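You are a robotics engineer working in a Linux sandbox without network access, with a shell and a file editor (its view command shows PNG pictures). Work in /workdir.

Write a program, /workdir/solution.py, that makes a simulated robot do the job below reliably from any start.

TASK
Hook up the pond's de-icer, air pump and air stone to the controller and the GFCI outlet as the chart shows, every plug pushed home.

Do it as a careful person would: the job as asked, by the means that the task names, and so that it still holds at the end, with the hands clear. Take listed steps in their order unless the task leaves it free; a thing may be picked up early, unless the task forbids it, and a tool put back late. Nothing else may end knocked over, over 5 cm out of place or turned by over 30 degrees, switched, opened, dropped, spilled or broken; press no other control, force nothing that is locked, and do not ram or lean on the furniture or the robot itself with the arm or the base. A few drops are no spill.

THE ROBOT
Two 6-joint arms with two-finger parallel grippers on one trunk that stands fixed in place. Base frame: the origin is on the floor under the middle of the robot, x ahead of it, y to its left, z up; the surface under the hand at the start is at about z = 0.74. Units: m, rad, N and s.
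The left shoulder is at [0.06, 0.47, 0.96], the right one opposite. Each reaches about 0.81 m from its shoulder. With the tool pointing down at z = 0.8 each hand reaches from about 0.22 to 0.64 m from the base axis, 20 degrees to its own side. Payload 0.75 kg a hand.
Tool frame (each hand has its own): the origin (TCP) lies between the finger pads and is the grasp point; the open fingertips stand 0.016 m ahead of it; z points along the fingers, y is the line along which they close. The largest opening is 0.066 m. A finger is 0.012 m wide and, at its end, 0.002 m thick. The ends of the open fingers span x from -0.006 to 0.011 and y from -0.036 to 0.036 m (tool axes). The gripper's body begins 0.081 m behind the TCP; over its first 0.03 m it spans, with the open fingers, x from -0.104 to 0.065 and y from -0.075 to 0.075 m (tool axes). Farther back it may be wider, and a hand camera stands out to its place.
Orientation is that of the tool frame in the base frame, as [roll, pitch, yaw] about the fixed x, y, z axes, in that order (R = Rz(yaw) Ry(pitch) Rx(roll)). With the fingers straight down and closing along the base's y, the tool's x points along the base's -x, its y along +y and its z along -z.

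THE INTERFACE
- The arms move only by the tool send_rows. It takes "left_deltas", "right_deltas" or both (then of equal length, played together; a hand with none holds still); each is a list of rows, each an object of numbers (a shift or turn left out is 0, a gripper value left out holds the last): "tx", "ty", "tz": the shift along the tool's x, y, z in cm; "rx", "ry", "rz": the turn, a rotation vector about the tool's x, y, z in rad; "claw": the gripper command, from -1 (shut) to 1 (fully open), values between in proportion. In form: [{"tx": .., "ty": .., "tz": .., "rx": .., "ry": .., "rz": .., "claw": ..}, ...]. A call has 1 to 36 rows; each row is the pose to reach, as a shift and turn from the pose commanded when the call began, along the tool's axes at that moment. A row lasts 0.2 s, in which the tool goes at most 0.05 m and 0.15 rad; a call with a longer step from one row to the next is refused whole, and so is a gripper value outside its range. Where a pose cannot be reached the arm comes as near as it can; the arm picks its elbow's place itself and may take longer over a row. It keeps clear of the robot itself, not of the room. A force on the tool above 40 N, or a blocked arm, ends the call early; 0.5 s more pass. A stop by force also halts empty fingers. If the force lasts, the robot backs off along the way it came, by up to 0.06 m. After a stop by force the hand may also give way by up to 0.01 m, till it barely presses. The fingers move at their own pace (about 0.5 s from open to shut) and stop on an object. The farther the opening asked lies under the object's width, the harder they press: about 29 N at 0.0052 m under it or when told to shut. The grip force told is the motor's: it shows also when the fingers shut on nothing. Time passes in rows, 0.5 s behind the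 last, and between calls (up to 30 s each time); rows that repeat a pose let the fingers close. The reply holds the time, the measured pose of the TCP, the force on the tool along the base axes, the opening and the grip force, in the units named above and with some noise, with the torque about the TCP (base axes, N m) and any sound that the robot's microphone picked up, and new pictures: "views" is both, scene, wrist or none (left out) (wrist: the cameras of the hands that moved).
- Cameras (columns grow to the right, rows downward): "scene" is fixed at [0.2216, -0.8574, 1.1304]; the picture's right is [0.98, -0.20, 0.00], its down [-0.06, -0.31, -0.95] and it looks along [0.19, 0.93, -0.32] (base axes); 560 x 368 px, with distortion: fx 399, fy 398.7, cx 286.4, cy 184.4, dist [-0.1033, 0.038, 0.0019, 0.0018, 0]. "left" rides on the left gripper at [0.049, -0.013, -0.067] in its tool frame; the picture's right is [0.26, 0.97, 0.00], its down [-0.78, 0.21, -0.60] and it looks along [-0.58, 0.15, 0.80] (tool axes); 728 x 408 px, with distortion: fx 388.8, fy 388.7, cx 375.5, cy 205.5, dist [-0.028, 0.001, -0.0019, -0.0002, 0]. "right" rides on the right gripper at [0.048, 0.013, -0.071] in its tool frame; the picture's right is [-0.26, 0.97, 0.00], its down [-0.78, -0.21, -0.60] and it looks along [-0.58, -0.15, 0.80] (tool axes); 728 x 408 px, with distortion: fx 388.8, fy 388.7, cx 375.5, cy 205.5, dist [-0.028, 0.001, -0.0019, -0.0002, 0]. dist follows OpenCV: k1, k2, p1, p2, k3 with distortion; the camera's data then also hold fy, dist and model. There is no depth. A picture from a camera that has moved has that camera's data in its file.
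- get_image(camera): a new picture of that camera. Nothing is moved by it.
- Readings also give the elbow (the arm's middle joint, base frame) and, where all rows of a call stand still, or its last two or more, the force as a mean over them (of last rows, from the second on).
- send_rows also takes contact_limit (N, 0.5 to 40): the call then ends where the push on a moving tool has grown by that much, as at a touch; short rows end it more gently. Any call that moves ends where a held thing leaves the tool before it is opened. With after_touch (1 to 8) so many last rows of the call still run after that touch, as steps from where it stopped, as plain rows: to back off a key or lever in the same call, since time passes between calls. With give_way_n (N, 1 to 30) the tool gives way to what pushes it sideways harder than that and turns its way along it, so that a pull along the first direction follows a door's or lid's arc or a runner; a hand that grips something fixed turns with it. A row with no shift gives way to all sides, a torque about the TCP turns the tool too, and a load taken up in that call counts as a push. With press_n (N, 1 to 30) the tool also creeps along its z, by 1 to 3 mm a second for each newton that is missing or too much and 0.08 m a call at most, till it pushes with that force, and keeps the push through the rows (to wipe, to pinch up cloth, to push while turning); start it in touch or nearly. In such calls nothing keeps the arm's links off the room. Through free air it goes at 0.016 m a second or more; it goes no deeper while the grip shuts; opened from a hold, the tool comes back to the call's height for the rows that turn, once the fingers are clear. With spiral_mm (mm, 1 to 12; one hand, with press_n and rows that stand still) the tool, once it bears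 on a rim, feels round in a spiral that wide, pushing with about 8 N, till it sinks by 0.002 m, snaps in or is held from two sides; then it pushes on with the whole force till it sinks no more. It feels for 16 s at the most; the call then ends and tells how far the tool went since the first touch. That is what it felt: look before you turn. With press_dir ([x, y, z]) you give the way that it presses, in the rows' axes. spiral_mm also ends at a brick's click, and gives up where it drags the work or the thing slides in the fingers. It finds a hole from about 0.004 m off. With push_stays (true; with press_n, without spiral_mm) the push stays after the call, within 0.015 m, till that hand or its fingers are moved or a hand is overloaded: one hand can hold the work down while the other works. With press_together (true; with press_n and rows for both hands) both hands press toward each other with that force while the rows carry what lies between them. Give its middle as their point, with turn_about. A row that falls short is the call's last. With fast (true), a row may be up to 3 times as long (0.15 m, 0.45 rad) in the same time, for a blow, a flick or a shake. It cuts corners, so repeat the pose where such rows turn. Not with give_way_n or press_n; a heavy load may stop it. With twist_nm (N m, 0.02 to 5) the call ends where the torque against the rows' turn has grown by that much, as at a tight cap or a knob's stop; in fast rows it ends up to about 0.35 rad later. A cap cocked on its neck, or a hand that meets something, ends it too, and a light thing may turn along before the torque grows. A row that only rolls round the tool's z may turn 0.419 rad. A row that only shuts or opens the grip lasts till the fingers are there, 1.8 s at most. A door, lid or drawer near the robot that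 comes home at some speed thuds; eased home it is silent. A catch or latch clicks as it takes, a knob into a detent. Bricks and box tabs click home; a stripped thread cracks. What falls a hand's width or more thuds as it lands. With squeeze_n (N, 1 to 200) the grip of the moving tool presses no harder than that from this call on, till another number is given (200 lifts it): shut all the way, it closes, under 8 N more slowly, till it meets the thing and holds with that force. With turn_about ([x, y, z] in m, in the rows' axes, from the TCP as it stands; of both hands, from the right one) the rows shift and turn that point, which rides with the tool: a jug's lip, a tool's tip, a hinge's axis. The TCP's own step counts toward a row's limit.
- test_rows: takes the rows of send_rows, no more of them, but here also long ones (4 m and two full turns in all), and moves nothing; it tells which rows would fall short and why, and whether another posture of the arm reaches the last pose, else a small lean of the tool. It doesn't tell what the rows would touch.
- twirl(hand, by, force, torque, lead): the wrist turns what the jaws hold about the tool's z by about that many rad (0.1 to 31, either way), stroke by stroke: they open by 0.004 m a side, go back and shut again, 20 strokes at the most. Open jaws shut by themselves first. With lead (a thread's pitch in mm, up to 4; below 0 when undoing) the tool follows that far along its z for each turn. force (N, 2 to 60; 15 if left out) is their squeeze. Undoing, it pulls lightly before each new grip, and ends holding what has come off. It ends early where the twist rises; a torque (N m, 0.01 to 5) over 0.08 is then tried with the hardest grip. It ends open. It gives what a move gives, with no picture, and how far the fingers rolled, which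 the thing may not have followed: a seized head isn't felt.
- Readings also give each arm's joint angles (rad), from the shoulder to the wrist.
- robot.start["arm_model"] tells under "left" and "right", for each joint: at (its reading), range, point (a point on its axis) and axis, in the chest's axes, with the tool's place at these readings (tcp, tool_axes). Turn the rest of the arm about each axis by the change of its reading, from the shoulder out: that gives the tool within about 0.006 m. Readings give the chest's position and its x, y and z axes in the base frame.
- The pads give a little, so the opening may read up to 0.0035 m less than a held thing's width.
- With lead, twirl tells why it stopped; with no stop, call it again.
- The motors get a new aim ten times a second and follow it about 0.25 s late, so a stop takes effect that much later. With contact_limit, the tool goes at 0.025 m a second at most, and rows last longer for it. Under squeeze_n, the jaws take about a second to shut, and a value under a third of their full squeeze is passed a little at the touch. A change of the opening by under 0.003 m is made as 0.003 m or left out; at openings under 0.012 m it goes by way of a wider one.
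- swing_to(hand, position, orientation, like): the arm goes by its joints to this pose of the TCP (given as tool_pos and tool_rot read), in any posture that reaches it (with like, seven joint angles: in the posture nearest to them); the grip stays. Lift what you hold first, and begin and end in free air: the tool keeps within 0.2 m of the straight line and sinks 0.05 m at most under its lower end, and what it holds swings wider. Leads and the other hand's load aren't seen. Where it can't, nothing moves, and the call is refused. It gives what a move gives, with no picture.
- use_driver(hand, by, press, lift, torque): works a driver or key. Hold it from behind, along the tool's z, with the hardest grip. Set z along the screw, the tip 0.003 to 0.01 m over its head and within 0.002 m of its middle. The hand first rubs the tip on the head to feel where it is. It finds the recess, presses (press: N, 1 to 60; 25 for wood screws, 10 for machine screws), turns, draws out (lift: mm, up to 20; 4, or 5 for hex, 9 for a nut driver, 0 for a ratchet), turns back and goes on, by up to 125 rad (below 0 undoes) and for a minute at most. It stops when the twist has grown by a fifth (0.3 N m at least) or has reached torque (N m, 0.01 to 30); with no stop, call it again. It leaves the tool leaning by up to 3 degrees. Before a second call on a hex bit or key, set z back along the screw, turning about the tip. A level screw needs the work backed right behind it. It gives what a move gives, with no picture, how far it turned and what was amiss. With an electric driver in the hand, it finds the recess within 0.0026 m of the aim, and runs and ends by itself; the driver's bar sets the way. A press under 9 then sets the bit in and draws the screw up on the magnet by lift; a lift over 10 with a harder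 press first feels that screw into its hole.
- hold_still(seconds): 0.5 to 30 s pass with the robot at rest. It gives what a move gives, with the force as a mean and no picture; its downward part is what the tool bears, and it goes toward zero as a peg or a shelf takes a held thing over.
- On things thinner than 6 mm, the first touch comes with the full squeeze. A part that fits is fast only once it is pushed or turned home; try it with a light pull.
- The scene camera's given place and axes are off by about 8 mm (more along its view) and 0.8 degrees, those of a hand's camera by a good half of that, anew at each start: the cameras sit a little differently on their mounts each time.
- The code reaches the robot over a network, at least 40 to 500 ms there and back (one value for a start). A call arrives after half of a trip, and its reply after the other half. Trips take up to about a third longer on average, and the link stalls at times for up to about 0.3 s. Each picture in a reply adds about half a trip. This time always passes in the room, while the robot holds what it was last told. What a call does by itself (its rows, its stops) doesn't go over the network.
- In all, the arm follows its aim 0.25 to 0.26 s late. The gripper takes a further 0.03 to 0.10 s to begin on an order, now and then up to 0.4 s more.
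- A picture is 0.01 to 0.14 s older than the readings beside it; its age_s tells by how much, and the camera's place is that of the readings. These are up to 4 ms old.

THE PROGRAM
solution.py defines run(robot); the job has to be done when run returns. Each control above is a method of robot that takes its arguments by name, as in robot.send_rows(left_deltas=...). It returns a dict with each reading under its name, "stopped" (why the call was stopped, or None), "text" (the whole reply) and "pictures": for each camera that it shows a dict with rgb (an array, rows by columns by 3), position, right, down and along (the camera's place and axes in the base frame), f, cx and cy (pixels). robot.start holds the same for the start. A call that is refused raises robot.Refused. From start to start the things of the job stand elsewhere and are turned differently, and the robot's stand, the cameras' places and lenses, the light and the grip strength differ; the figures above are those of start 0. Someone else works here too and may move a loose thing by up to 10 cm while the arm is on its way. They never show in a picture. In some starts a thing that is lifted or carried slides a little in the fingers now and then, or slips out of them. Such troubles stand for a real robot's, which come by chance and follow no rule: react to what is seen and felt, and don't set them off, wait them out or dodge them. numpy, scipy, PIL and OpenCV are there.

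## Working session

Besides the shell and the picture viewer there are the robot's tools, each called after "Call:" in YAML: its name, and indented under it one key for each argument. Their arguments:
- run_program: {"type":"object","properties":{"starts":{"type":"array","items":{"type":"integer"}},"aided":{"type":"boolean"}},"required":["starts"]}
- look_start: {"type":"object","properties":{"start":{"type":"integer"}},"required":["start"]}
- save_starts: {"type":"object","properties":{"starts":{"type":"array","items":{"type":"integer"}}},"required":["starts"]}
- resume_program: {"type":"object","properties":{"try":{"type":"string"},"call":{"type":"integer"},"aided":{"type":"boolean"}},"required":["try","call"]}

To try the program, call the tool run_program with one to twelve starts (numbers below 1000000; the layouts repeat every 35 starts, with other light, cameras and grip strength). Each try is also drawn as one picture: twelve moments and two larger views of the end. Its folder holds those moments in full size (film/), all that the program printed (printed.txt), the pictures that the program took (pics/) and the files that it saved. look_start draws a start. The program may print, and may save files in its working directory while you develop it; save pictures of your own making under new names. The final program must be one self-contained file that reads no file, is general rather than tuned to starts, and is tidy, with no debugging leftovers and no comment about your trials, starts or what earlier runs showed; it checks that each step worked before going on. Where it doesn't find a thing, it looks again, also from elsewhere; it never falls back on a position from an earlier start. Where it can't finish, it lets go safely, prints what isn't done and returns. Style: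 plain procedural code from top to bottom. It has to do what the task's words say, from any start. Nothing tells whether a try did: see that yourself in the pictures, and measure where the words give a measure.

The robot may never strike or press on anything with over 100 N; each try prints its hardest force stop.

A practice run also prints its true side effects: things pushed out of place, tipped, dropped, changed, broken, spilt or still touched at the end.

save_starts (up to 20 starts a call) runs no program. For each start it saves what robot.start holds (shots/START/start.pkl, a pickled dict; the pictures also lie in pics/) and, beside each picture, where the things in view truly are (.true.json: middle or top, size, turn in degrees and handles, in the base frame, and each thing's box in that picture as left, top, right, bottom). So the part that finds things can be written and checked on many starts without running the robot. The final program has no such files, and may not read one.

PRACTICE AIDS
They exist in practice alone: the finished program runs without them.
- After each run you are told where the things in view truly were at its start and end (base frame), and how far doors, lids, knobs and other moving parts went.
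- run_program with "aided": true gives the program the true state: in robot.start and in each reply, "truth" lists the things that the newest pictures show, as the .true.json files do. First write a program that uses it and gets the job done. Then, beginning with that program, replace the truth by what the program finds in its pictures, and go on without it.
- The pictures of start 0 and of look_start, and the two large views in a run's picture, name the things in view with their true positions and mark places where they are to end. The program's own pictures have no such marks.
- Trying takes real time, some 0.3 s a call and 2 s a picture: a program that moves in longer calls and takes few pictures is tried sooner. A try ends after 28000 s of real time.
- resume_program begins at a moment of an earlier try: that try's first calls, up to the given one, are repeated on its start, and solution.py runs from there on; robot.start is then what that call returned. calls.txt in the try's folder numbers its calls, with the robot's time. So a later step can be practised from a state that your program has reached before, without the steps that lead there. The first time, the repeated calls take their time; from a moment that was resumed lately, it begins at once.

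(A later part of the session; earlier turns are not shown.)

```bash
cd /workdir; cat dev/p1_geom.py dev/p2_move.py
```

```text
from functools import lru_cache
from itertools import cycle, permutations, product

import cv2
import numpy as np
from scipy.ndimage import map_coordinates
from scipy.optimize import least_squares
from scipy.spatial.transform import Rotation

# ------------------------------------------------------------------ the robot

SIDE = {"left": 1.0, "right": -1.0}
UPPER_ARM = np.array([0.0596, 0.0, 0.3])
FOREARM, HAND = 0.3, 0.1997
WIDEST = 0.066
UP = np.array([0.0, 0.0, 1.0])

# The front of the robot's own base, and how far its top lies under the shoulders.
BASE_FRONT, BASE_BELOW = 0.172, 0.12

# For each joint: the range to use (short of a straight elbow or wrist) and its stiffness in N m / rad.
LOWEST = np.array([-3.05, -1.81, 0.40, -1.9, 0.12, -3.05])
HIGHEST = np.array([3.05, 1.22, 3.10, 1.9, 2.19, 3.05])
STIFFNESS = np.array([70.0, 265.0, 220.0, 75.0, 140.0, 10.0])

# ----------------------------------------------------------------- the things

# Each socket's mark on the common front of the devices: colour, distance to the
# left of POWER, height over the bench and radius. The GFCI's is its earth hole.
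MARKS = {
    "de-icer": ("red", 0.305, 0.050, 0.0133),
    "GFCI": ("black", 0.155, 0.0303, 0.0032),
    "HEATER": ("red", 0.055, 0.038, 0.017),
    "POWER": ("black", 0.0, 0.038, 0.017),
    "PUMP": ("yellow", -0.055, 0.038, 0.017),
    "12 V": ("yellow", -0.150, 0.034, 0.0123),
    "AIR": ("blue", -0.200, 0.034, 0.0123),
    "stone": ("blue", -0.315, 0.0258, 0.0123),
}
EARTH_BELOW = 0.0077

# The chart: each lead's inner and outer socket, and the distance between its plugs.
LEADS = [("HEATER", "de-icer", 0.43), ("POWER", "GFCI", 0.37), ("PUMP", "12 V", 0.33), ("AIR", "stone", 0.34)]

# Each kind of plug: colour, the width and height of its body and the length of its nose.
# A plug's frame lies in the middle of the body, with x towards the nose.
PLUGS = {
    "red": ("red", 0.018, 0.018, 0.012),
    "yellow": ("yellow", 0.013, 0.013, 0.010),
    "blue": ("blue", 0.015, 0.015, 0.013),
    "appliance": ("black", 0.022, 0.018, 0.012),
    "mains": ("black", 0.025, 0.024, 0.020),
}
HALF_BODY = 0.015

# The push that tells whether a plug has found its socket, the one that a grip on its body carries without
# slipping, the hardest one that it gets, and the pull at which a lead counts as caught.
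FEELING_FORCE, BODY_FORCE, FULL_FORCE, SNAG_FORCE = 7.0, 14.0, 32.0, 28.0

# Aims (mm towards the arm's side, and up) that are tried in turn at a socket,
# and the side forces (N, likewise) that rock a plug which sticks.
AIMS = [(0.5, 0.4), (1.2, 0.4), (-0.2, 0.4), (0.6, 1.3), (0.6, -0.7), (2.0, 0.8), (1.2, 2.2), (1.2, -1.8), (-1.0, 0.5)]
SWAYS = [(1.0, 0.0), (3.0, 0.0), (1.0, 3.0), (-1.5, 0.0), (1.0, -3.0)]

COLOURS = ("red", "yellow", "blue", "black")
KINDS = {name: mark[0] for name, mark in MARKS.items()} | {"GFCI": "mains", "POWER": "appliance"}

# The devices and the chart in the row's frame, as boxes with round corners:
# middle (x, y), half sizes (x, y), radius and height.
DEVICES = [
    (0.098, 0.305, 0.0, 0.0, 0.088, 0.075), (0.098, 0.305, 0.0, 0.0, 0.045, 0.11), (0.02, 0.305, 0.02, 0.02, 0.0, 0.07),
    (0.035, 0.155, 0.035, 0.038, 0.0, 0.114), (0.05, 0.0, 0.05, 0.083, 0.0, 0.091), (0.06, -0.175, 0.06, 0.048, 0.0, 0.069),
    (0.056, -0.315, 0.0, 0.0, 0.047, 0.045), (0.02, -0.315, 0.02, 0.018, 0.0, 0.043), (0.24, 0.0, 0.11, 0.3, 0.0, 0.27),
]


# ------------------------------------------------------------------- geometry

def turn(vector):
    return cv2.Rodrigues(np.asarray(vector, float))[0]


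def turn_vector(matrix):
    return Rotation.from_matrix(matrix).as_rotvec()


def frame(position=(0, 0, 0), axes=np.eye(3)):
    pose = np.eye(4)
    pose[:3, :3], pose[:3, 3] = axes, position
    return pose


def inverse(pose):
    return frame(-pose[:3, :3].T @ pose[:3, 3], pose[:3, :3].T)


def apply(pose, points):
    return np.asarray(points, float) @ pose[:3, :3].T + pose[:3, 3]


def level(position, heading):
    """A level frame whose x points along the heading."""
    return frame(position, turn(UP * heading))


def heading_of(vector):
    return np.arctan2(vector[1], vector[0])


def tool_at(arm, q):
    """The tool's pose for six joint angles."""
    s = -arm["side"]
    axes = turn([0, 0, s * q[0]]) @ turn([0, q[1], 0])
    position = arm["shoulder"] + axes @ UPPER_ARM
    axes = axes @ turn([0, q[2], 0])
    position = position + FOREARM * axes[:, 2]
    axes = axes @ turn([0, 0, s * q[3]]) @ turn([0, q[4], 0]) @ turn([0, 0, s * q[5]])
    return frame(position + HAND * axes[:, 2], axes)


def joints_for(arm, pose):
    """The joint angles (elbow up, wrist bent down) that come nearest to a pose."""
    s = -arm["side"]
    wrist = pose[:3, 3] - HAND * pose[:3, 2] - arm["shoulder"]
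    a, b = np.linalg.norm(UPPER_ARM), FOREARM
    d = np.clip(np.linalg.norm(wrist), 0.05, a + b - 1e-4)
    bearing = heading_of(wrist)
    slope = np.arctan2(np.hypot(wrist[0], wrist[1]), wrist[2])
    upper = slope - np.arccos((a * a + d * d - b * b) / (2 * a * d)) - np.arctan2(UPPER_ARM[0], UPPER_ARM[2])
    fore = slope + np.arccos((b * b + d * d - a * a) / (2 * b * d))
    m = (turn([0, 0, bearing]) @ turn([0, fore, 0])).T @ pose[:3, :3]
    return np.array([s * bearing, upper, fore - upper, s * np.arctan2(m[1, 2], m[0, 2]),
                     np.arccos(np.clip(m[2, 2], -1, 1)), s * np.arctan2(m[2, 1], -m[2, 0])])


def readings(reply, name):
    """One arm's readings from a reply."""
    axes = Rotation.from_euler("xyz", reply[name + "_tool_rot"]).as_matrix()
    return {"read": frame(reply[name + "_tool_pos"], axes),
            "q": np.delete(np.array(reply[name + "_joint angles"], float), 2),
            "width": reply[name + "_grip_width"],
            "force": np.array(reply[name + "_force"], float)}


def true_tool(arm, state, offsets=None):
    """Where the tool really is: its reading, put right by the joints' offsets."""
    offsets = arm["offsets"] if offsets is None else offsets
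    return tool_at(arm, state["q"] + offsets) @ inverse(tool_at(arm, state["q"])) @ state["read"]


def new_arm(start, name):
    state = readings(start, name)
    picture = start["pictures"][name]
    axes = np.column_stack([picture["right"], picture["down"], picture["along"]])
    mount = inverse(state["read"]) @ frame(picture["position"], Rotation.from_matrix(axes).as_matrix())
    shoulder = np.add(start["chest position"], start["arm_model"][name]["point"][1])
    return {"name": name, "side": SIDE[name], "shoulder": shoulder, "offsets": np.zeros(6), "mount": mount,
            "now": state, "aim": state["read"], "astray": True, "halted": False, "trim": np.zeros(6), "snapped": False}


# ------------------------------------------------------------------- pictures

def new_view(arm, picture):
    lens = (picture["f"], picture.get("fy", picture["f"]), picture["cx"], picture["cy"],
            *picture.get("dist", np.zeros(5))[:4])
    return dict(arm["now"], arm=arm, rgb=np.asarray(picture["rgb"]), lens=lens)


def camera_of(view):
    return true_tool(view["arm"], view) @ view["arm"]["mount"]


def pixels(view, camera, points):
    """Columns and rows of points; those behind the camera fall far outside."""
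    fx, fy, cx, cy, k1, k2, p1, p2 = view["lens"]
    local = apply(inverse(camera), points)
    depth = np.maximum(local[..., 2], 1e-3)
    x, y = local[..., 0] / depth, local[..., 1] / depth
    r = np.minimum(x * x + y * y, 2.0)
    bend = 1 + k1 * r + k2 * r * r
    x1, y1 = np.clip(x, -2, 2), np.clip(y, -2, 2)
    return np.stack([fx * (x * bend + 2 * p1 * x1 * y1 + p2 * (r + 2 * x1 * x1)) + cx,
                     fy * (y * bend + 2 * p2 * x1 * y1 + p1 * (r + 2 * y1 * y1)) + cy], -1)


def sample(image, at, outside=0.0):
    return map_coordinates(image, [at[..., 1], at[..., 0]], order=1, cval=outside, output=np.float32)


def in_picture(view, at):
    rows, columns = view["rgb"].shape[:2]
    return (at[..., 0] > 1) & (at[..., 0] < columns - 2) & (at[..., 1] > 1) & (at[..., 1] < rows - 2)


def balanced(view):
    """The picture's colours relative to the bench's wood."""
    image = cv2.GaussianBlur(view["rgb"].astype(np.float32), (0, 0), 0.7) + 4
    return image / view["arm"]["wood"].astype(np.float32)


def likeness(image, colour):
    """How much each pixel has of a colour: about 0 on wood and 1 on the colour itself."""
    r, g, b = image[..., 0], image[..., 1], image[..., 2]
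    if colour == "red":
        return (r - np.maximum(g, b)) / r / 0.44
    if colour == "yellow":
        return (np.minimum(r, g) - b) / np.maximum(g, 0.35) / 0.48
    if colour == "blue":
        return (b - np.maximum(r, 0.62 * g)) / np.maximum(b, 0.35) / 0.62
    dark, grey = -np.log((r + g + b) / 3), np.log(b / r)
    grey = np.minimum(np.minimum(grey, 0.3), 1.5 - 2 * grey)
    return 0.65 * (dark - 0.3) + 2 * grey * np.clip((dark - 0.15) / 0.4, 0, 1)


def strength(image, colour):
    """Like likeness, but linear in the picture's values, so that blur shifts no edge."""
    weights = {"red": (1.0, -0.7, -0.3), "yellow": (0.5, 0.5, -1.0), "blue": (-0.9, 0.0, 0.9), "black": (-1.9, -0.1, 0.9)}
    return image @ np.float32(weights[colour]) / 0.6


def steps_along(image, at, normals, reach):
    """Where an image falls most steeply along each normal: the offset and the fall."""
    offsets = np.arange(-reach - 1.5, reach + 1.51, 0.25)
    profile = sample(image, at[:, None] + offsets[:, None] * normals[:, None])
    fall = profile[:, :-12] - profile[:, 12:]
    offsets = offsets[6:-6]
    best = (fall * (1 - 0.3 * (offsets / reach) ** 2)).argmax(1)
    top = fall[np.arange(len(at)), best]
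    weight = np.maximum(fall - 0.6 * top[:, None], 0) * (abs(offsets - offsets[best, None]) < 2.6)
    return (weight * offsets).sum(1) / (weight.sum(1) + 1e-9), top


# ---------------------------------------------------------------- the fingers

def finger(width, side, height):
    """A finger's corners in the tool frame, at its tip and so far up:
    front inner, rear inner, rear outer and front outer."""
    y = width / 2 - 0.00015
    tip = np.array([[-0.0013, y, 0.016], [0.0085, y, 0.016], [0.0085, y + 0.002, 0.016], [-0.0013, y + 0.002, 0.016]])
    flare = np.array([[-0.362, 0.1, -1], [0.2, 0.1, -1], [0.2, 0.432, -1], [-0.362, 0.432, -1]])
    return tip * [1, side, 1], (tip + height * flare) * [1, side, 1]


def finger_outline(view, mount):
    """Points on the open fingers' outlines, with outward normals in the picture."""
    points, normals = [], []
    for side in (-1, 1):
        tip, top = finger(view["width"], side, 0.03)
        for a, b, count in ((top[0], tip[0], 14), (tip[0], tip[1], 8), (tip[2], (tip[2] + 2 * top[2]) / 3, 12)):
            line = a + np.linspace(0.15, 0.85, count)[:, None] * (b - a)
            run = np.gradient(pixels(view, mount, line), axis=0)
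            points.append(line)
            normals.append(side * run[:, ::-1] * [1, -1] / np.linalg.norm(run, axis=1, keepdims=True))
    return np.vstack(points), np.vstack(normals)


def nudged(mount, change):
    return frame(mount[:3, 3] + change[:3], turn(change[3:]) @ mount[:3, :3])


def find_fingers(arm, views):
    """Fits the camera's seat on the hand to the fingers, which stay dark in all the views."""
    view = views[-1]
    light = np.percentile([v["rgb"].max(axis=2) for v in views], 75, axis=0).astype(np.float32)
    dark = -np.log(cv2.GaussianBlur(light, (0, 0), 0.7) + 10)
    shifts = np.stack(np.meshgrid(*[np.arange(-80.0, 81, 2)] * 2), -1).reshape(-1, 1, 2)
    best, change = -np.inf, None
    for ahead in np.arange(-0.024, 0.025, 0.003):
        guess = np.r_[arm["mount"][:3, 2] * ahead, 0, 0, 0]
        points, normals = finger_outline(view, nudged(arm["mount"], guess))
        at = pixels(view, nudged(arm["mount"], guess), points) + shifts
        score = np.clip(sample(dark, at - 3 * normals, -4) - sample(dark, at + 3 * normals, -4), -0.5, 0.5).mean(1)
        if score.max() > best:
            best, change = score.max(), guess
            change[:3] -= arm["mount"][:3, :2] @ shifts[score.argmax(), 0] * (0.097 - ahead) / view["lens"][0]
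    for reach in (10, 6, 3):
        points, normals = finger_outline(view, nudged(arm["mount"], change))
        at = pixels(view, nudged(arm["mount"], change), points)
        seen = at + steps_along(-light, at, normals, reach)[0][:, None] * normals

        def misfit(x):
            across = ((pixels(view, nudged(arm["mount"], x), points) - seen) * normals).sum(1)
            return np.r_[across, x[:3] * 30, x[3:] * 100]

        change = least_squares(misfit, change, loss="soft_l1", f_scale=0.5, x_scale=1e-3).x
    fits = np.median(abs(misfit(change)[:-6])) < 0.5
    arm["mount"] = nudged(arm["mount"], change)
    arm["edges"] = (view, points, seen, normals)
    inside, outside = (np.median(sample(light, seen + side * 4 * normals)) for side in (-1, 1))
    shade = cv2.morphologyEx(np.uint8(light < 0.4 * inside + 0.6 * outside), cv2.MORPH_OPEN, np.ones((5, 5)))
    _, patches, sizes, _ = cv2.connectedComponentsWithStats(shade)
    arm["shade"] = cv2.dilate(shade * (sizes[patches, cv2.CC_STAT_AREA] > 5000), np.ones((5, 5))) > 0
    return fits


def clear_of_fingers(view):
    """The pixels that the fingers leave free."""
    arm = view["arm"]
    if view["width"] > WIDEST - 0.002:
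        return np.float32(~arm["shade"])
    free = np.ones(arm["shade"].shape, np.float32)
    for side in (-1, 1):
        corners = pixels(view, arm["mount"], np.vstack(finger(view["width"] - 0.0008, side, 0.06)))
        cv2.fillConvexPoly(free, cv2.convexHull(np.int32(corners * 8)), 0, shift=3)
    return free


def find_wood(arm, views):
    """The bench's colour in this arm's camera."""
    spots = np.stack(np.meshgrid(np.arange(0.26, 0.44, 0.01), np.arange(-0.45, 0.45, 0.01), [0.74]), -1).reshape(-1, 3)
    colours = []
    for view in views:
        at = pixels(view, camera_of(view), spots)
        column, row = np.int32(at[sample(clear_of_fingers(view), at) > 0.99]).T
        colours.append(view["rgb"][row, column])
    arm["wood"] = np.median(np.vstack(colours), axis=0) + 4


# ---------------------------------------------- the row of devices, and the arms

def row_frame(x):
    """The row's frame: on the bench under POWER, with x pointing into the sockets."""
    return level(x[:3], x[3])


def mark_at(row, name):
    return apply(row, [0, MARKS[name][1], MARKS[name][2]])


def rings_in(view):
    """Coloured rings with a hole in the middle, as (colour, pixel)."""
    image, found = balanced(view), []
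    for colour in ("red", "yellow", "blue"):
        mask = np.uint8(likeness(image, colour) > 0.55)
        outlines, family = cv2.findContours(mask, cv2.RETR_CCOMP, cv2.CHAIN_APPROX_NONE)
        for hole, links in zip(outlines, family[0] if outlines else []):
            if links[3] < 0 or len(hole) < 8 or cv2.contourArea(outlines[links[3]]) < 120:
                continue
            rim = outlines[links[3]]
            middle, sizes, _ = cv2.fitEllipse(rim)
< truncated lines 341-350 >
...that these are."""
    rings = [(view, colour, at) for view in views for colour, at in rings_in(view)]
    if len(rings) < 4:
        return None, []
    grid = np.stack(np.meshgrid(np.arange(0.40, 0.68, 0.01), np.arange(-0.3, 0.35, 0.01), [0.74],
                                np.arange(-0.3, 0.31, 0.05)), -1).reshape(-1, 4)
    leftward = np.stack([-np.sin(grid[:, 3]), np.cos(grid[:, 3]), 0 * grid[:, 3]], -1)
    misses = []
    for view, colour, at in rings:
        camera = camera_of(view)
        misses.append({name: np.linalg.norm(pixels(view, camera, grid[:, :3] + leftward * left + UP * high) - at, axis=1)
                       for name, (kind, left, high, _) in MARKS.items() if kind == colour})
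    best = sum(np.minimum(np.min(list(miss.values()), axis=0), 90) ** 2 for miss in misses).argmin()
    named = [min(miss, key=lambda name: miss[name][best]) for miss in misses]
    return grid[best], [(view, name, at) for (view, _, at), name, miss in zip(rings, named, misses) if miss[name][best] < 90]


def measure_mark(view, row, name, least=0.6):
    """The pixel of a mark's middle, from its rim near where the row puts it, or None."""
    colour, left, high, radius = MARKS[name]
    camera, free = camera_of(view), clear_of_fingers(view)
    middle = mark_at(row, name)
    sight = middle - camera[:3, 3]
    if not in_picture(view, pixels(view, camera, middle)) or sight @ row[:3, 0] < 0.4 * np.linalg.norm(sight):
        return None
    size = view["lens"][0] * radius / np.linalg.norm(sight)
    if size < 4:
        return None
    image = strength(balanced(view), colour)
    angles = np.linspace(0, 2 * np.pi, 48, endpoint=False)
    spokes = np.outer(np.cos(angles), row[:3, 1]) + np.outer(np.sin(angles), UP)
    for reach in (np.clip(0.3 * size, 4, 10), 3):
        at = pixels(view, camera, middle + radius * spokes)
        run = np.roll(at, -1, 0) - np.roll(at, 1, 0)
        normals = run[:, ::-1] * [1, -1] / np.linalg.norm(run, axis=1, keepdims=True)
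        normals *= np.sign(((at - at.mean(0)) * normals).sum())
        offset, fall = steps_along(image, at, normals, reach)
        seen = at + offset[:, None] * normals
        good = (fall > 0.2) & (sample(free, seen + 3 * normals) > 0.99) & (sample(free, seen - 3 * normals) > 0.99)
        if good.mean() < least:
            return None

        def misfit(x):
            rim = middle + x[0] * row[:3, 1] + x[1] * UP + (radius + x[2]) * spokes[good]
            return np.r_[((pixels(view, camera, rim) - seen[good]) * normals[good]).sum(1), x[2] * 1000]

        fit = least_squares(misfit, np.zeros(3), loss="cauchy", f_scale=0.1 * reach, x_scale=1e-3)
        middle = middle + fit.x[0] * row[:3, 1] + fit.x[1] * UP
    if (abs(fit.fun[:-1]) < 0.6).sum() < least * len(angles) or abs(fit.x[2]) > 0.0005 + 0.04 * radius:
        return None
    return pixels(view, camera, middle)


def adjust(arms, place, sightings, scale):
    """Fits the row's place, the joints' offsets and the cameras' seats to sightings of marks."""
    def misfit(x):
        row, parts, cameras = row_frame(x), [[(x[2] - 0.74) * 200]], {}
        own = {arm["name"]: x[4 + 12 * i:16 + 12 * i] for i, arm in enumerate(arms)}
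        for view, name, at in sightings:
            arm, y = view["arm"], own[view["arm"]["name"]]
            if id(view) not in cameras:
                cameras[id(view)] = true_tool(arm, view, y[:6]) @ nudged(arm["mount"], y[6:])
            parts.append(pixels(view, cameras[id(view)], mark_at(row, name)) - at)
        for arm in arms:
            y, (view, points, seen, normals) = own[arm["name"]], arm["edges"]
            parts.append(((pixels(view, nudged(arm["mount"], y[6:]), points) - seen) * normals).sum(1))
            parts.append(np.r_[y[:6] * [25, 40, 40, 12, 12, 12], y[9:] * 80])
        return np.concatenate(parts)

    start = np.concatenate([place] + [np.r_[arm["offsets"], np.zeros(6)] for arm in arms])
    fit = least_squares(misfit, start, loss="cauchy", f_scale=scale, x_scale=1e-3, max_nfev=25)
    for i, arm in enumerate(arms):
        y = fit.x[4 + 12 * i:16 + 12 * i]
        arm["offsets"], arm["mount"] = y[:6], nudged(arm["mount"], y[6:])
    return fit.x[:4], np.linalg.norm(fit.fun[1:1 + 2 * len(sightings)].reshape(-1, 2), axis=1)


def calibrate(arms, views):
    """The row's frame, with the arms calibrated on it; None if the views don't tell it."""
    place, sightings = rough_row(views)
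    if place is None:
        return None
    for scale in (20, 3):
        place, misses = adjust(arms, place, sightings, scale)
    sightings = [(view, name, measure_mark(view, row_frame(place), name)) for view in views for name in MARKS]
    sightings = [s for s in sightings if s[2] is not None]
    if len(sightings) < 12:
        return None
    place, misses = adjust(arms, place, sightings, 1.0)
    seers = [view["arm"]["name"] for (view, _, _), miss in zip(sightings, misses) if miss < 2]
    return row_frame(place) if min(seers.count(name) for name in SIDE) >= 6 else None


# --------------------------------------------------------------------- moving

def hand_axes(heading, tilt, lean=0.0):
    """The tool pointing down, its camera at the back: tilted towards the heading, leaning about it."""
    return turn(UP * heading) @ turn([lean, 0, 0]) @ turn([0, -tilt, 0]) @ np.diag([-1.0, 1.0, -1.0])


def comfort(q):
    """How far (rad) a posture stays from the ends of the joints' ranges."""
    return min((q - LOWEST).min(), (HIGHEST - q).min())


def posture(arm, pose):
    """The joint readings at which the tool truly has this pose."""
    return joints_for(arm, pose) - arm["offsets"]


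def tool_now(arm):
    return true_tool(arm, arm["now"])


def jacobian(arm, q):
    """How the tool shifts and turns with each joint."""
    pose = tool_at(arm, q)
    moved = [tool_at(arm, q + 1e-5 * step) for step in np.eye(6)]
    return np.array([np.r_[m[:3, 3] - pose[:3, 3], turn_vector(m[:3, :3] @ pose[:3, :3].T)] for m in moved]).T / 1e-5


def between(a, b, t):
    return frame(a[:3, 3] + t * (b[:3, 3] - a[:3, 3]), a[:3, :3] @ turn(t * turn_vector(a[:3, :3].T @ b[:3, :3])))


def apart(a, b):
    return np.linalg.norm(a[:3, 3] - b[:3, 3]), np.linalg.norm(turn_vector(a[:3, :3].T @ b[:3, :3]))


def route(arm, start, goal, pace):
    """Poses from a start to a goal: the TCP goes straight where it can, and the hand
    turns as the joints would, so that the wrist passes no singular posture."""
    length, angle = apart(start, goal)
    if length < 0.03 and angle < 0.1:
        count = int(length / pace) + 1
        return [between(start, goal, (i + 1) / count) for i in range(count)]
    q0, q1 = joints_for(arm, start), joints_for(arm, goal)
    shares = np.linspace(0, 1, 21)
    swung = [tool_at(arm, q0 + t * (q1 - q0)) for t in shares]
    poses = [frame(start[:3, 3] + t * (goal[:3, 3] - start[:3, 3]), pose[:3, :3]) for t, pose in zip(shares, swung)]
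    if min(comfort(joints_for(arm, pose)) for pose in poses) < min(comfort(q0), comfort(q1), 0.0) - 0.05:
        poses = swung
    gone = np.cumsum([0] + [max(np.divide(apart(a, b), (pace, 3 * pace))) + 1e-9 for a, b in zip(poses, poses[1:])])
    places = np.interp(np.linspace(0, gone[-1], int(gone[-1]) + 2)[1:], gone, np.arange(21))
    return [between(poses[min(int(p), 19)], poses[min(int(p), 19) + 1], p - min(int(p), 19)) for p in places]


def command(robot, arm, poses, opening=None, **limits):
    """Sends poses as rows and keeps track of the arm. Tells whether all of them ran."""
    name = arm["name"]
    for begin in range(0, len(poses), 30):
        part, rows = poses[begin:begin + 30], []
        for pose in part:
            step = inverse(arm["aim"]) @ pose
            numbers = np.r_[100 * step[:3, 3], turn_vector(step[:3, :3])]
            rows.append(dict(zip(("tx", "ty", "tz", "rx", "ry", "rz"), map(float, numbers))))
            if opening is not None:
                rows[-1]["claw"] = float(np.clip(2 * opening / WIDEST - 1, -1, 1))
        reply = robot.send_rows(**{name + "_deltas": rows}, views="none", **limits)
        arm["now"], arm["aim"], arm["halted"] = readings(reply, name), part[-1], bool(reply["stopped"])
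        arm["snapped"] |= any(sound in str(reply.get("heard")) for sound in ("snap", "click"))
        if arm["halted"] or any("out of reach" in key for key in reply):
            arm["aim"], arm["astray"] = arm["now"]["read"], True
            return False
    return True


def move(robot, arm, *goals, opening=None, pace=0.04, **limits):
    """Takes the tool through true poses, as nearly as its soft joints follow."""
    poses = [arm["aim"]]
    for goal in goals:
        poses += route(arm, poses[-1], tool_at(arm, posture(arm, goal)), pace)
    return command(robot, arm, poses[1:] + poses[-1:], opening, **limits)


def tow(robot, arm, *goals):
    """Takes a hand that holds a lead through poses. Tells whether the lead came along: one stop
    may be the joints' friction, but a second one means that it is caught."""
    for goal in goals:
        for _ in range(2):
            move(robot, arm, goal, pace=0.02, contact_limit=SNAG_FORCE)
            if not arm["halted"]:
                break
        else:
            return False
    return True


def trimmed(arm, pose):
    """The command for a true pose, allowing for what the creeping tool was found to trail by."""
    aim = tool_at(arm, posture(arm, pose))
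    return frame(aim[:3, 3] + arm["trim"][:3], turn(arm["trim"][3:]) @ aim[:3, :3])


def creep(robot, arm, goal, way, stations, point=(0, 0, 0), touch=20.0):
    """Steers a point of the tool along a line through a goal, by stations (mm past the goal). It only ever goes
    forward, so that the joints' friction stays the same, and ends where something holds it up."""
    arm["trim"], arm["snapped"], forces = np.zeros(6), False, []
    for number, station in enumerate(np.divide(stations, 1000)):
        target = frame(way * station) @ goal
        if not command(robot, arm, route(arm, arm["aim"], trimmed(arm, target), 0.012)):
            return
        error = apply(target, point) - apply(tool_now(arm), point)
        lag = error @ way
        forces.append(-arm["now"]["force"] @ way)
        if station - lag > (stations[-1] - 1) / 1000 or (station > 0 and lag > 0.008):
            return
        if arm["snapped"] or (forces[-1] > max(forces[0], 2) + touch and lag > 0.001):
            return
        if station > -0.003 and station - lag > -0.003 and stations[-1] > 0:
            if lag > 0.0028:
                return
            error -= lag * way
        elif number < 2:
            arm["trim"][3:] += 0.8 * turn_vector(target[:3, :3] @ tool_now(arm)[:3, :3].T)
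        arm["trim"][:3] = np.clip(arm["trim"][:3] + (0.6 if number else 0.9) * error, -0.02, 0.02)


def grip(robot, arm, opening):
    """Sets the fingers and returns the opening that they reach."""
    command(robot, arm, [arm["aim"]] * 4, opening)
    return arm["now"]["width"]


def push(robot, arm, pose, seat, force, aside=(0, 0)):
    """Makes the tool, held up near a pose, push along a seat's axis, and lightly aside. The soft waist needs a command
    far to the side for that; the part of the force that takes more than it keeps up comes as a short thrust."""
    q = joints_for(arm, trimmed(arm, pose))
    moves, lever = jacobian(arm, q), apply(seat, (HALF_BODY, 0, 0)) - pose[:3, 3]
    give = moves.T @ np.r_[seat[:3, 0], np.cross(lever, seat[:3, 0])] / STIFFNESS
    sway = moves[:3].T @ seat[:3, 1:3] @ aside / STIFFNESS
    reach = np.linalg.norm(moves[:3] @ give)
    steady = min(force, (0.074 - (moves[:3] @ sway) @ (moves[:3] @ give) / reach) / reach)
    start, held = joints_for(arm, arm["aim"]), q + sway + steady * give
    orders = list(np.linspace(start, held, int(abs(held - start).max() / 0.02) + 2)[1:])
    if force > steady:
        rise = list(np.linspace(held, q + sway + force * give, int((force - steady) * reach / 0.042) + 2))
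        orders += rise + rise[::-1][1:]
    command(robot, arm, [tool_at(arm, order) for order in orders + orders[-1:]])


def look(robot, arm):
    return new_view(arm, robot.get_image(camera=arm["name"])["pictures"][arm["name"]])


def parking(arm):
    return frame((0.30, arm["side"] * 0.50, 1.05), hand_axes(0, -0.1))


def park(robot, arm):
    """Takes the open hand up and out of the other one's way. A swing there makes its commanded pose known."""
    pose = parking(arm)
    if apart(tool_now(arm), pose)[0] > 0.04:
        travel(robot, arm, pose, WIDEST)
    if arm["astray"]:
        reply = robot.swing_to(hand=arm["name"], position=pose[:3, 3].tolist(),
                               orientation=Rotation.from_matrix(pose[:3, :3]).as_euler("xyz").tolist(),
                               like=np.insert(joints_for(arm, pose), 2, 0).tolist())
        arm["now"], arm["aim"], arm["astray"] = readings(reply, arm["name"]), pose, False


def travel(robot, arm, goal, opening):
    """Takes the empty hand to a pose, keeping it above the devices on the way."""
    here, goals = tool_now(arm), []
    if np.hypot(*(goal - here)[:2, 3]) > 0.03 or apart(here, goal)[1] > 0.4:
        goals = [frame(np.r_[pose[:2, 3], 0.895], pose[:3, :3]) for pose in (here, goal) if pose[2, 3] < 0.875]
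    if here[2, 3] < 0.875 and goals:
        move(robot, arm, goals.pop(0))
    return move(robot, arm, *goals, goal, opening=opening)


# ------------------------------------------------------------------ the survey

# Poses of the left hand (x, y, z, and heading, tilt and lean in degrees) that show the
# bench and the sockets; the right hand takes their mirror images.
BENCH_LOOKS = [(0.26, y, 1.02, 0, -15, 0) for y in (0.46, 0.28, 0.11, -0.03)]
ROW_LOOKS = [(0.36, 0.03, 0.88, -10, 30, -10), (0.36, 0.04, 0.86, 35, 18, 0), (0.39, 0.16, 0.84, 0, 20, -12),
             (0.36, 0.30, 0.87, -50, 10, 0), (0.39, 0.30, 0.84, 5, 10, 10), (0.37, 0.20, 0.88, 45, 25, -10)]


def look_from(robot, arm, x, y, z, heading, tilt, lean):
    axes = hand_axes(*np.radians([arm["side"] * heading, tilt, arm["side"] * lean]))
    move(robot, arm, frame((x, arm["side"] * y, z), axes), opening=WIDEST)
    return look(robot, arm)


def survey(robot, arms):
    """Looks round with both hands and calibrates them; again from other places if need be.
    Returns the row's frame, or None, and the views of the bench."""
    for arm in arms:
        park(robot, arm)
    for shift in ((0, 0, 0), (-0.02, 0.04, 0.02), (0.0, -0.04, 0.04)):
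        bench, views, fitted = [], [], []
        for arm in arms:
            own = [look_from(robot, arm, *np.add(pose[:3], shift), *pose[3:]) for pose in BENCH_LOOKS + ROW_LOOKS]
            park(robot, arm)
            fitted.append(find_fingers(arm, own))
            find_wood(arm, own)
            bench, views = bench + own[:len(BENCH_LOOKS)], views + own
        row = calibrate(arms, views) if all(fitted) else None
        if row is not None:
            break
    return row, bench
```

```bash
cd /workdir; cat dev/p3_plugs.py
```

```text
# ---------------------------------------------------------------- seeing plugs

def barrel(*rings):
    """The corners of a round part, from its (x, radius) rings in mm."""
    angles = np.linspace(0, 2 * np.pi, 20, endpoint=False)
    return np.array([(x, r * np.cos(a), r * np.sin(a)) for x, r in rings for a in angles]) / 1000


def block(back, front, width, height, radius):
    """The corners of a box with round edges, from its sizes in mm."""
    ways = np.array([way for way in product((-1, 0, 1), repeat=3) if any(way)])
    ways = ways / np.linalg.norm(ways, axis=1, keepdims=True)
    cores = product((back + radius, front - radius), (radius - width / 2, width / 2 - radius), (radius - height / 2, height / 2 - radius))
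    return np.vstack([core + radius * ways for core in cores]) / 1000


def parts_of(kind):
    """The convex parts that show in a plug's colour, and last its cord, which may bend."""
    tail = [barrel((-15, 4.55), (-25, 3.1)), barrel((-24, 3.5), (-45, 5))]
    if kind == "mains":
        return [block(-14.6, 14.6, 24.3, 23.5, 2.7)] + tail
    if kind == "appliance":
        return [block(-14.3, 14.4, 21.0, 17.1, 2.3), block(13, 26.9, 15.2, 9.7, 0.7)] + tail
    r = PLUGS[kind][1] * 500 - 0.05
    return [barrel((15, r - 0.9), (14.1, r), (-12.9, r), (-15, r - 2.1))] + tail


PARTS = {kind: parts_of(kind) for kind in PLUGS}
WIDE = (-0.015, 0.015, 0.0025)


def first(entry):
    return entry[0]


def outline(view, camera, kind, pose, spacing):
    """Points (in the plug's frame) along a plug's outline in a view, with their outward normals."""
    hulls, points, normals = [], [], []
    for part in PARTS[kind]:
        at = pixels(view, camera, apply(pose, part))
        order = cv2.convexHull(np.float32(at), returnPoints=False)[:, 0]
        run = np.roll(at[order], -1, 0) - at[order]
        length = np.linalg.norm(run, axis=1) + 1e-9
        hulls.append((part[order], at[order], run, length, run[:, ::-1] * [1, -1] / length[:, None]))
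    for hull in hulls[:-1]:
        corners, at, run, length, outward = hull
        gone = np.r_[0, np.cumsum(length)]
        stations = np.arange(1e-6, gone[-1], max(spacing, gone[-1] / 200))
        edge = np.searchsorted(gone, stations) - 1
        share = ((stations - gone[edge]) / length[edge])[:, None]
        spots = (at[edge] + share * run[edge])[:, None]
        bare = np.all([((spots - other[1]) * other[4]).sum(2).max(1) > 1.5 for other in hulls if other is not hull], axis=0)
        points.append((corners[edge] + share * (np.roll(corners, -1, 0) - corners)[edge])[bare])
        normals.append(outward[edge][bare])
    return np.vstack(points), np.vstack(normals)


def colour_map(view, colour):
    """The view's likeness to a colour, from 0 to 1; unknown where a finger could be taken for it."""
    if colour not in view:
        value = np.clip(likeness(balanced(view), colour), 0, 1)
        if colour == "black":
            value[clear_of_fingers(view) == 0] = np.nan
        view[colour] = np.float32(value)
    return view[colour]


def past_leads(view, colour):
    """The view, with what leads of other colours may hide of this colour taken as unknown."""
    if "past " + colour not in view:
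        others = np.max([colour_map(view, other) for other in ("red", "yellow", "blue") if other != colour], axis=0)
        hidden = cv2.dilate(np.uint8(others > 0.6), np.ones((3, 3))) > 0
        view["past " + colour] = np.where(hidden, np.nan, colour_map(view, colour))
    return dict(view, **{colour: view["past " + colour]})


def shifted(pose, change):
    return pose @ frame(change[:3], turn(change[3:]))


def best_match(view, kind, pose, turns=np.zeros((1, 3)), shifts=np.zeros((1, 3)), least=0.6):
    """The turn and shift of a pose at which a plug's outline stands out most, and how much:
    1 at best, and less if not the least share of the outline is in sight."""
    camera, image = camera_of(view), colour_map(view, PLUGS[kind][0])
    gap = max(2.0, 0.0016 * view["lens"][0] / max(np.linalg.norm(pose[:3, 3] - camera[:3, 3]), 0.05))
    best = (-1.0, np.zeros(6))
    for vector in turns:
        turned = pose @ frame(axes=turn(vector))
        points, normals = outline(view, camera, kind, turned, gap)
        at = pixels(view, camera, apply(turned, points) + (shifts @ pose[:3, :3].T)[:, None])
        step = sample(image, at - gap * normals, np.nan) - sample(image, at + gap * normals, np.nan)
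        known = np.maximum(np.isfinite(step).sum(1), least * len(points) + 1)
        score = np.nansum(np.clip(step, -0.2, 0.45), axis=1) / known / 0.45
        if score.max() > best[0]:
            best = (score.max(), np.r_[shifts[score.argmax()], vector])
    return best


def fit_plug(view, kind, prior, spread, change):
    """Fits a plug's outline to the edges in a view, beginning at a change of the prior pose, which is
    known to within the spread. Returns the pose and the share of the outline that was found."""
    colour, camera = PLUGS[kind][0], camera_of(view)
    image = strength(balanced(view), colour)
    for reach in (6, 4, 3, 3):
        points, normals = outline(view, camera, kind, shifted(prior, change), 2.0)
        at = pixels(view, camera, apply(shifted(prior, change), points))
        offset, fall = steps_along(image, at, normals, reach)
        shown = np.isfinite(sample(colour_map(view, colour), at + 3 * normals, np.nan))
        good = shown & (fall > 0.1)
        slopes = np.array([((pixels(view, camera, apply(shifted(prior, change + step), points)) - at) * normals).sum(1)
                           for step in np.diag(spread) * 0.01]).T * 100
        noise = (1.0 if colour == "black" else 0.4) ** 2 * max(good.sum() / 8, 1)
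        step = np.zeros(6)
        for doubt in (reach, reach / 2, reach / 4, reach / 6):
            weight = good / (1 + ((offset - slopes @ step) / doubt) ** 2) / noise
            step = np.linalg.solve(slopes.T * weight @ slopes + np.eye(6), slopes.T @ (weight * offset) - change / spread)
        change = change + step * spread
    found = good & (abs(offset - slopes @ step) < 1.5)
    return shifted(prior, change), found.sum() / max(shown.sum(), 0.5 * len(points) + 1)


def grid(*ranges):
    """All combinations of three (from, to, step) ranges; a plain number stands for itself."""
    return np.array(list(product(*[np.arange(r[0], r[1] + 1e-9, r[2]) if np.ndim(r) else [r] for r in ranges])), float)


def bench_spots(site, height):
    """A 2 mm raster at a height over the bench."""
    rasters = np.meshgrid(np.arange(0.17, 0.72, 0.002), np.arange(-0.64, 0.70, 0.002), site["row"][2, 3] + height)
    return np.stack(rasters, -1)[:, :, 0]


def plugs_in(view, site, kind):
    """The loose plugs of a kind that a view shows on the bench, as (score, pose)."""
    colour, _, height, _ = PLUGS[kind]
    view, camera = past_leads(view, colour), camera_of(view)
    spots = bench_spots(site, height / 2)
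    mass = np.nan_to_num(sample(colour_map(view, colour), pixels(view, camera, spots)))
    mass *= np.linalg.norm(spots - camera[:3, 3], axis=2) < 2.5 * (camera[2, 3] - spots[..., 2])
    peaks = cv2.blur(mass, (5, 5)) - 0.7 * cv2.blur(mass, (31, 31))
    found = []
    for _ in range(25):
        index = np.unravel_index(peaks.argmax(), peaks.shape)
        if peaks[index] < 0.5 or len(found) == 6:
            break
        cv2.circle(peaks, (int(index[1]), int(index[0])), 12, 0, -1)
        if clearance(site, np.linspace(spots[index], camera[:3, 3], 60)).min() < 0.002:
            continue
        pose = level(spots[index], 0)
        pose = shifted(pose, best_match(view, kind, pose, grid(0, 0, (0, 6.2, np.pi / 12)), grid(WIDE, WIDE, 0))[1])
        found.append(max((plug_on_bench(view, kind, pose @ level((0, 0, 0), flip), 0.004) for flip in (0, np.pi)), key=first))
    return [(score, pose) for score, pose in sorted(found, key=first, reverse=True) if clearance(site, pose[None, :3, 3])[0] > 0.003]


def plug_on_bench(view, kind, pose, doubt):
    """A lying plug's score and pose in a view, from a guess that is good to about the doubt."""
    view = past_leads(view, PLUGS[kind][0])
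    change = best_match(view, kind, pose, grid(0, 0, (-0.2, 0.2, 0.1)), grid((-doubt, doubt, 0.002), (-doubt, doubt, 0.002), 0))[1]
    pose = fit_plug(view, kind, pose, np.array([0.02, 0.02, 0.002, 0.001, 0.02, 0.5]), change)[0]
    cord = sample(colour_map(view, PLUGS[kind][0]), pixels(view, camera_of(view), apply(pose, grid((-0.03, -0.018, 0.002), 0, 0))), 0.7)
    return best_match(view, kind, pose)[0] * (0.6 + 0.4 * min(np.nan_to_num(cord, nan=0.7).mean() / 0.8, 1)), pose


def wholly_shown(view, pose):
    """Tells whether a view has all of a lying plug, from its cord to its nose, clear of the fingers."""
    spots = apply(pose, grid((-0.032, 0.032, 0.008), (-0.012, 0.012, 0.012), 0))
    return sample(clear_of_fingers(view), pixels(view, camera_of(view), spots)).min() > 0.99


def plug_in_hand(view, kind, hold):
    """The held plug's pose in the tool's frame, from a view and its pose as last known; None if it doesn't show."""
    tool = true_tool(view["arm"], view)
    prior = tool @ hold
    near = best_match(view, kind, prior, grid(0, (-0.04, 0.04, 0.04), 0), grid((-0.002, 0.002, 0.001), 0, 0))
    far = best_match(view, kind, prior, grid(0, (-0.6, 0.6, 0.06), 0), grid((-0.014, 0.014, 0.001), 0, (-0.01, 0.006, 0.001)))
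    slid = far[0] > near[0] + 0.12
    spread = [0.006, 0.0003, 0.004, 0.001, 0.3, 0.02] if slid else [0.003, 0.0003, 0.001, 0.001, 0.04, 0.02]
    pose, share = fit_plug(view, kind, prior, np.array(spread), (far if slid else near)[1])
    along, _, over = apply(inverse(pose) @ tool, (0.003, 0, 0.016))
    return inverse(tool) @ pose if share > 0.45 and max(near[0], far[0]) > 0.6 and abs(along) < 0.018 and over < 0.003 else None


def gap_at(view, socket, seat):
    """How far the plug in a socket stands out of it in a view; None if no plug shows there.
    The ring round the socket has the plug's colour, so what lies in front of it doesn't count."""
    kind, (colour, _, _, radius) = KINDS[socket], MARKS[socket]
    view = dict(view, **{colour: colour_map(view, colour).copy()})
    ring = pixels(view, camera_of(view), apply(seat, barrel((15, 1000 * radius + 1))))
    cv2.fillConvexPoly(view[colour], cv2.convexHull(np.int32(ring)), np.nan)
    score, change = best_match(view, kind, seat, grid(0, (-0.06, 0, 0.06), (-0.06, 0.06, 0.06)),
                               grid((-PLUGS[kind][3] - 0.002, 0.002, 0.001), (-0.002, 0.002, 0.001), 0), 0.2)
    pose = fit_plug(view, kind, seat, np.array([0.01, 0.001, 0.0005, 0.001, 0.02, 0.04]), change)[0]
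    return -(inverse(seat) @ pose)[0, 3] if score > 0.6 else None


def lead_mask(view, colour, spots):
    """Which spots of a raster show a lead of a colour."""
    seen = sample(colour_map(view, colour), pixels(view, camera_of(view), spots)) > (0.42 if colour == "black" else 0.6)
    return cv2.morphologyEx(np.uint8(seen), cv2.MORPH_OPEN, np.ones((2, 2))) > 0


def bench_leads(view, site):
    """For each colour, which spots of the open bench below a view from above show a lead of that colour."""
    spots = bench_spots(site, 0.003)
    x, y, _ = apply(inverse(site["row"]), spots).transpose(2, 0, 1)
    bare = (spots[..., 0] > BASE_FRONT + 0.012) & ((x < -0.012) | (y > 0.42) | (y < -0.39))
    below = bare & (abs(spots[..., 1] - camera_of(view)[1, 3]) < 0.2)
    return {colour: below & lead_mask(view, colour, spots) for colour in COLOURS}


def leads_in(views, site):
    """For each colour, the points where the views show a lead of that colour."""
    masks = [bench_leads(view, site) for view in views]
    return {colour: bench_spots(site, 0.003)[np.any([mask[colour] for mask in masks], axis=0)] for colour in COLOURS}


def pieces_of(mask):
    """The larger connected pieces of a mask."""
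    count, labels, sizes, _ = cv2.connectedComponentsWithStats(np.uint8(mask))
    return [labels == label for label in range(1, count) if sizes[label, cv2.CC_STAT_AREA] > 50]


def crossings_in(views, site):
    """The colours (upper, lower) of the leads that cross: the upper one touches two pieces of the lower one.
    The black lead shows worst, so its gaps count only where the other lead has none."""
    found = set()
    for view in views:
        pieces = {colour: pieces_of(mask) for colour, mask in bench_leads(view, site).items()}
        for upper, lower in permutations(COLOURS, 2):
            for piece in pieces[upper]:
                near = cv2.dilate(np.uint8(piece), np.ones((7, 7))) > 0
                if sum((near & other).any() for other in pieces[lower]) > 1:
                    found.add((upper, lower))
    return {(upper, lower) for upper, lower in found if lower != "black" or (lower, upper) not in found}


def crowded(view, kind, pose):
    """Tells whether another lead lies across a plug, or where the fingers have to go."""
    colour, width, _, _ = PLUGS[kind]
    rasters = np.meshgrid(np.arange(-0.04, 0.0121, 0.002), np.linspace(-1, 1, 19) * (width / 2 + 0.009), 0.0)
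    spots = apply(pose, np.stack(rasters, -1)[:, :, 0])
    return sum(lead_mask(view, other, spots).sum() for other in COLOURS if other != colour) > 40
```

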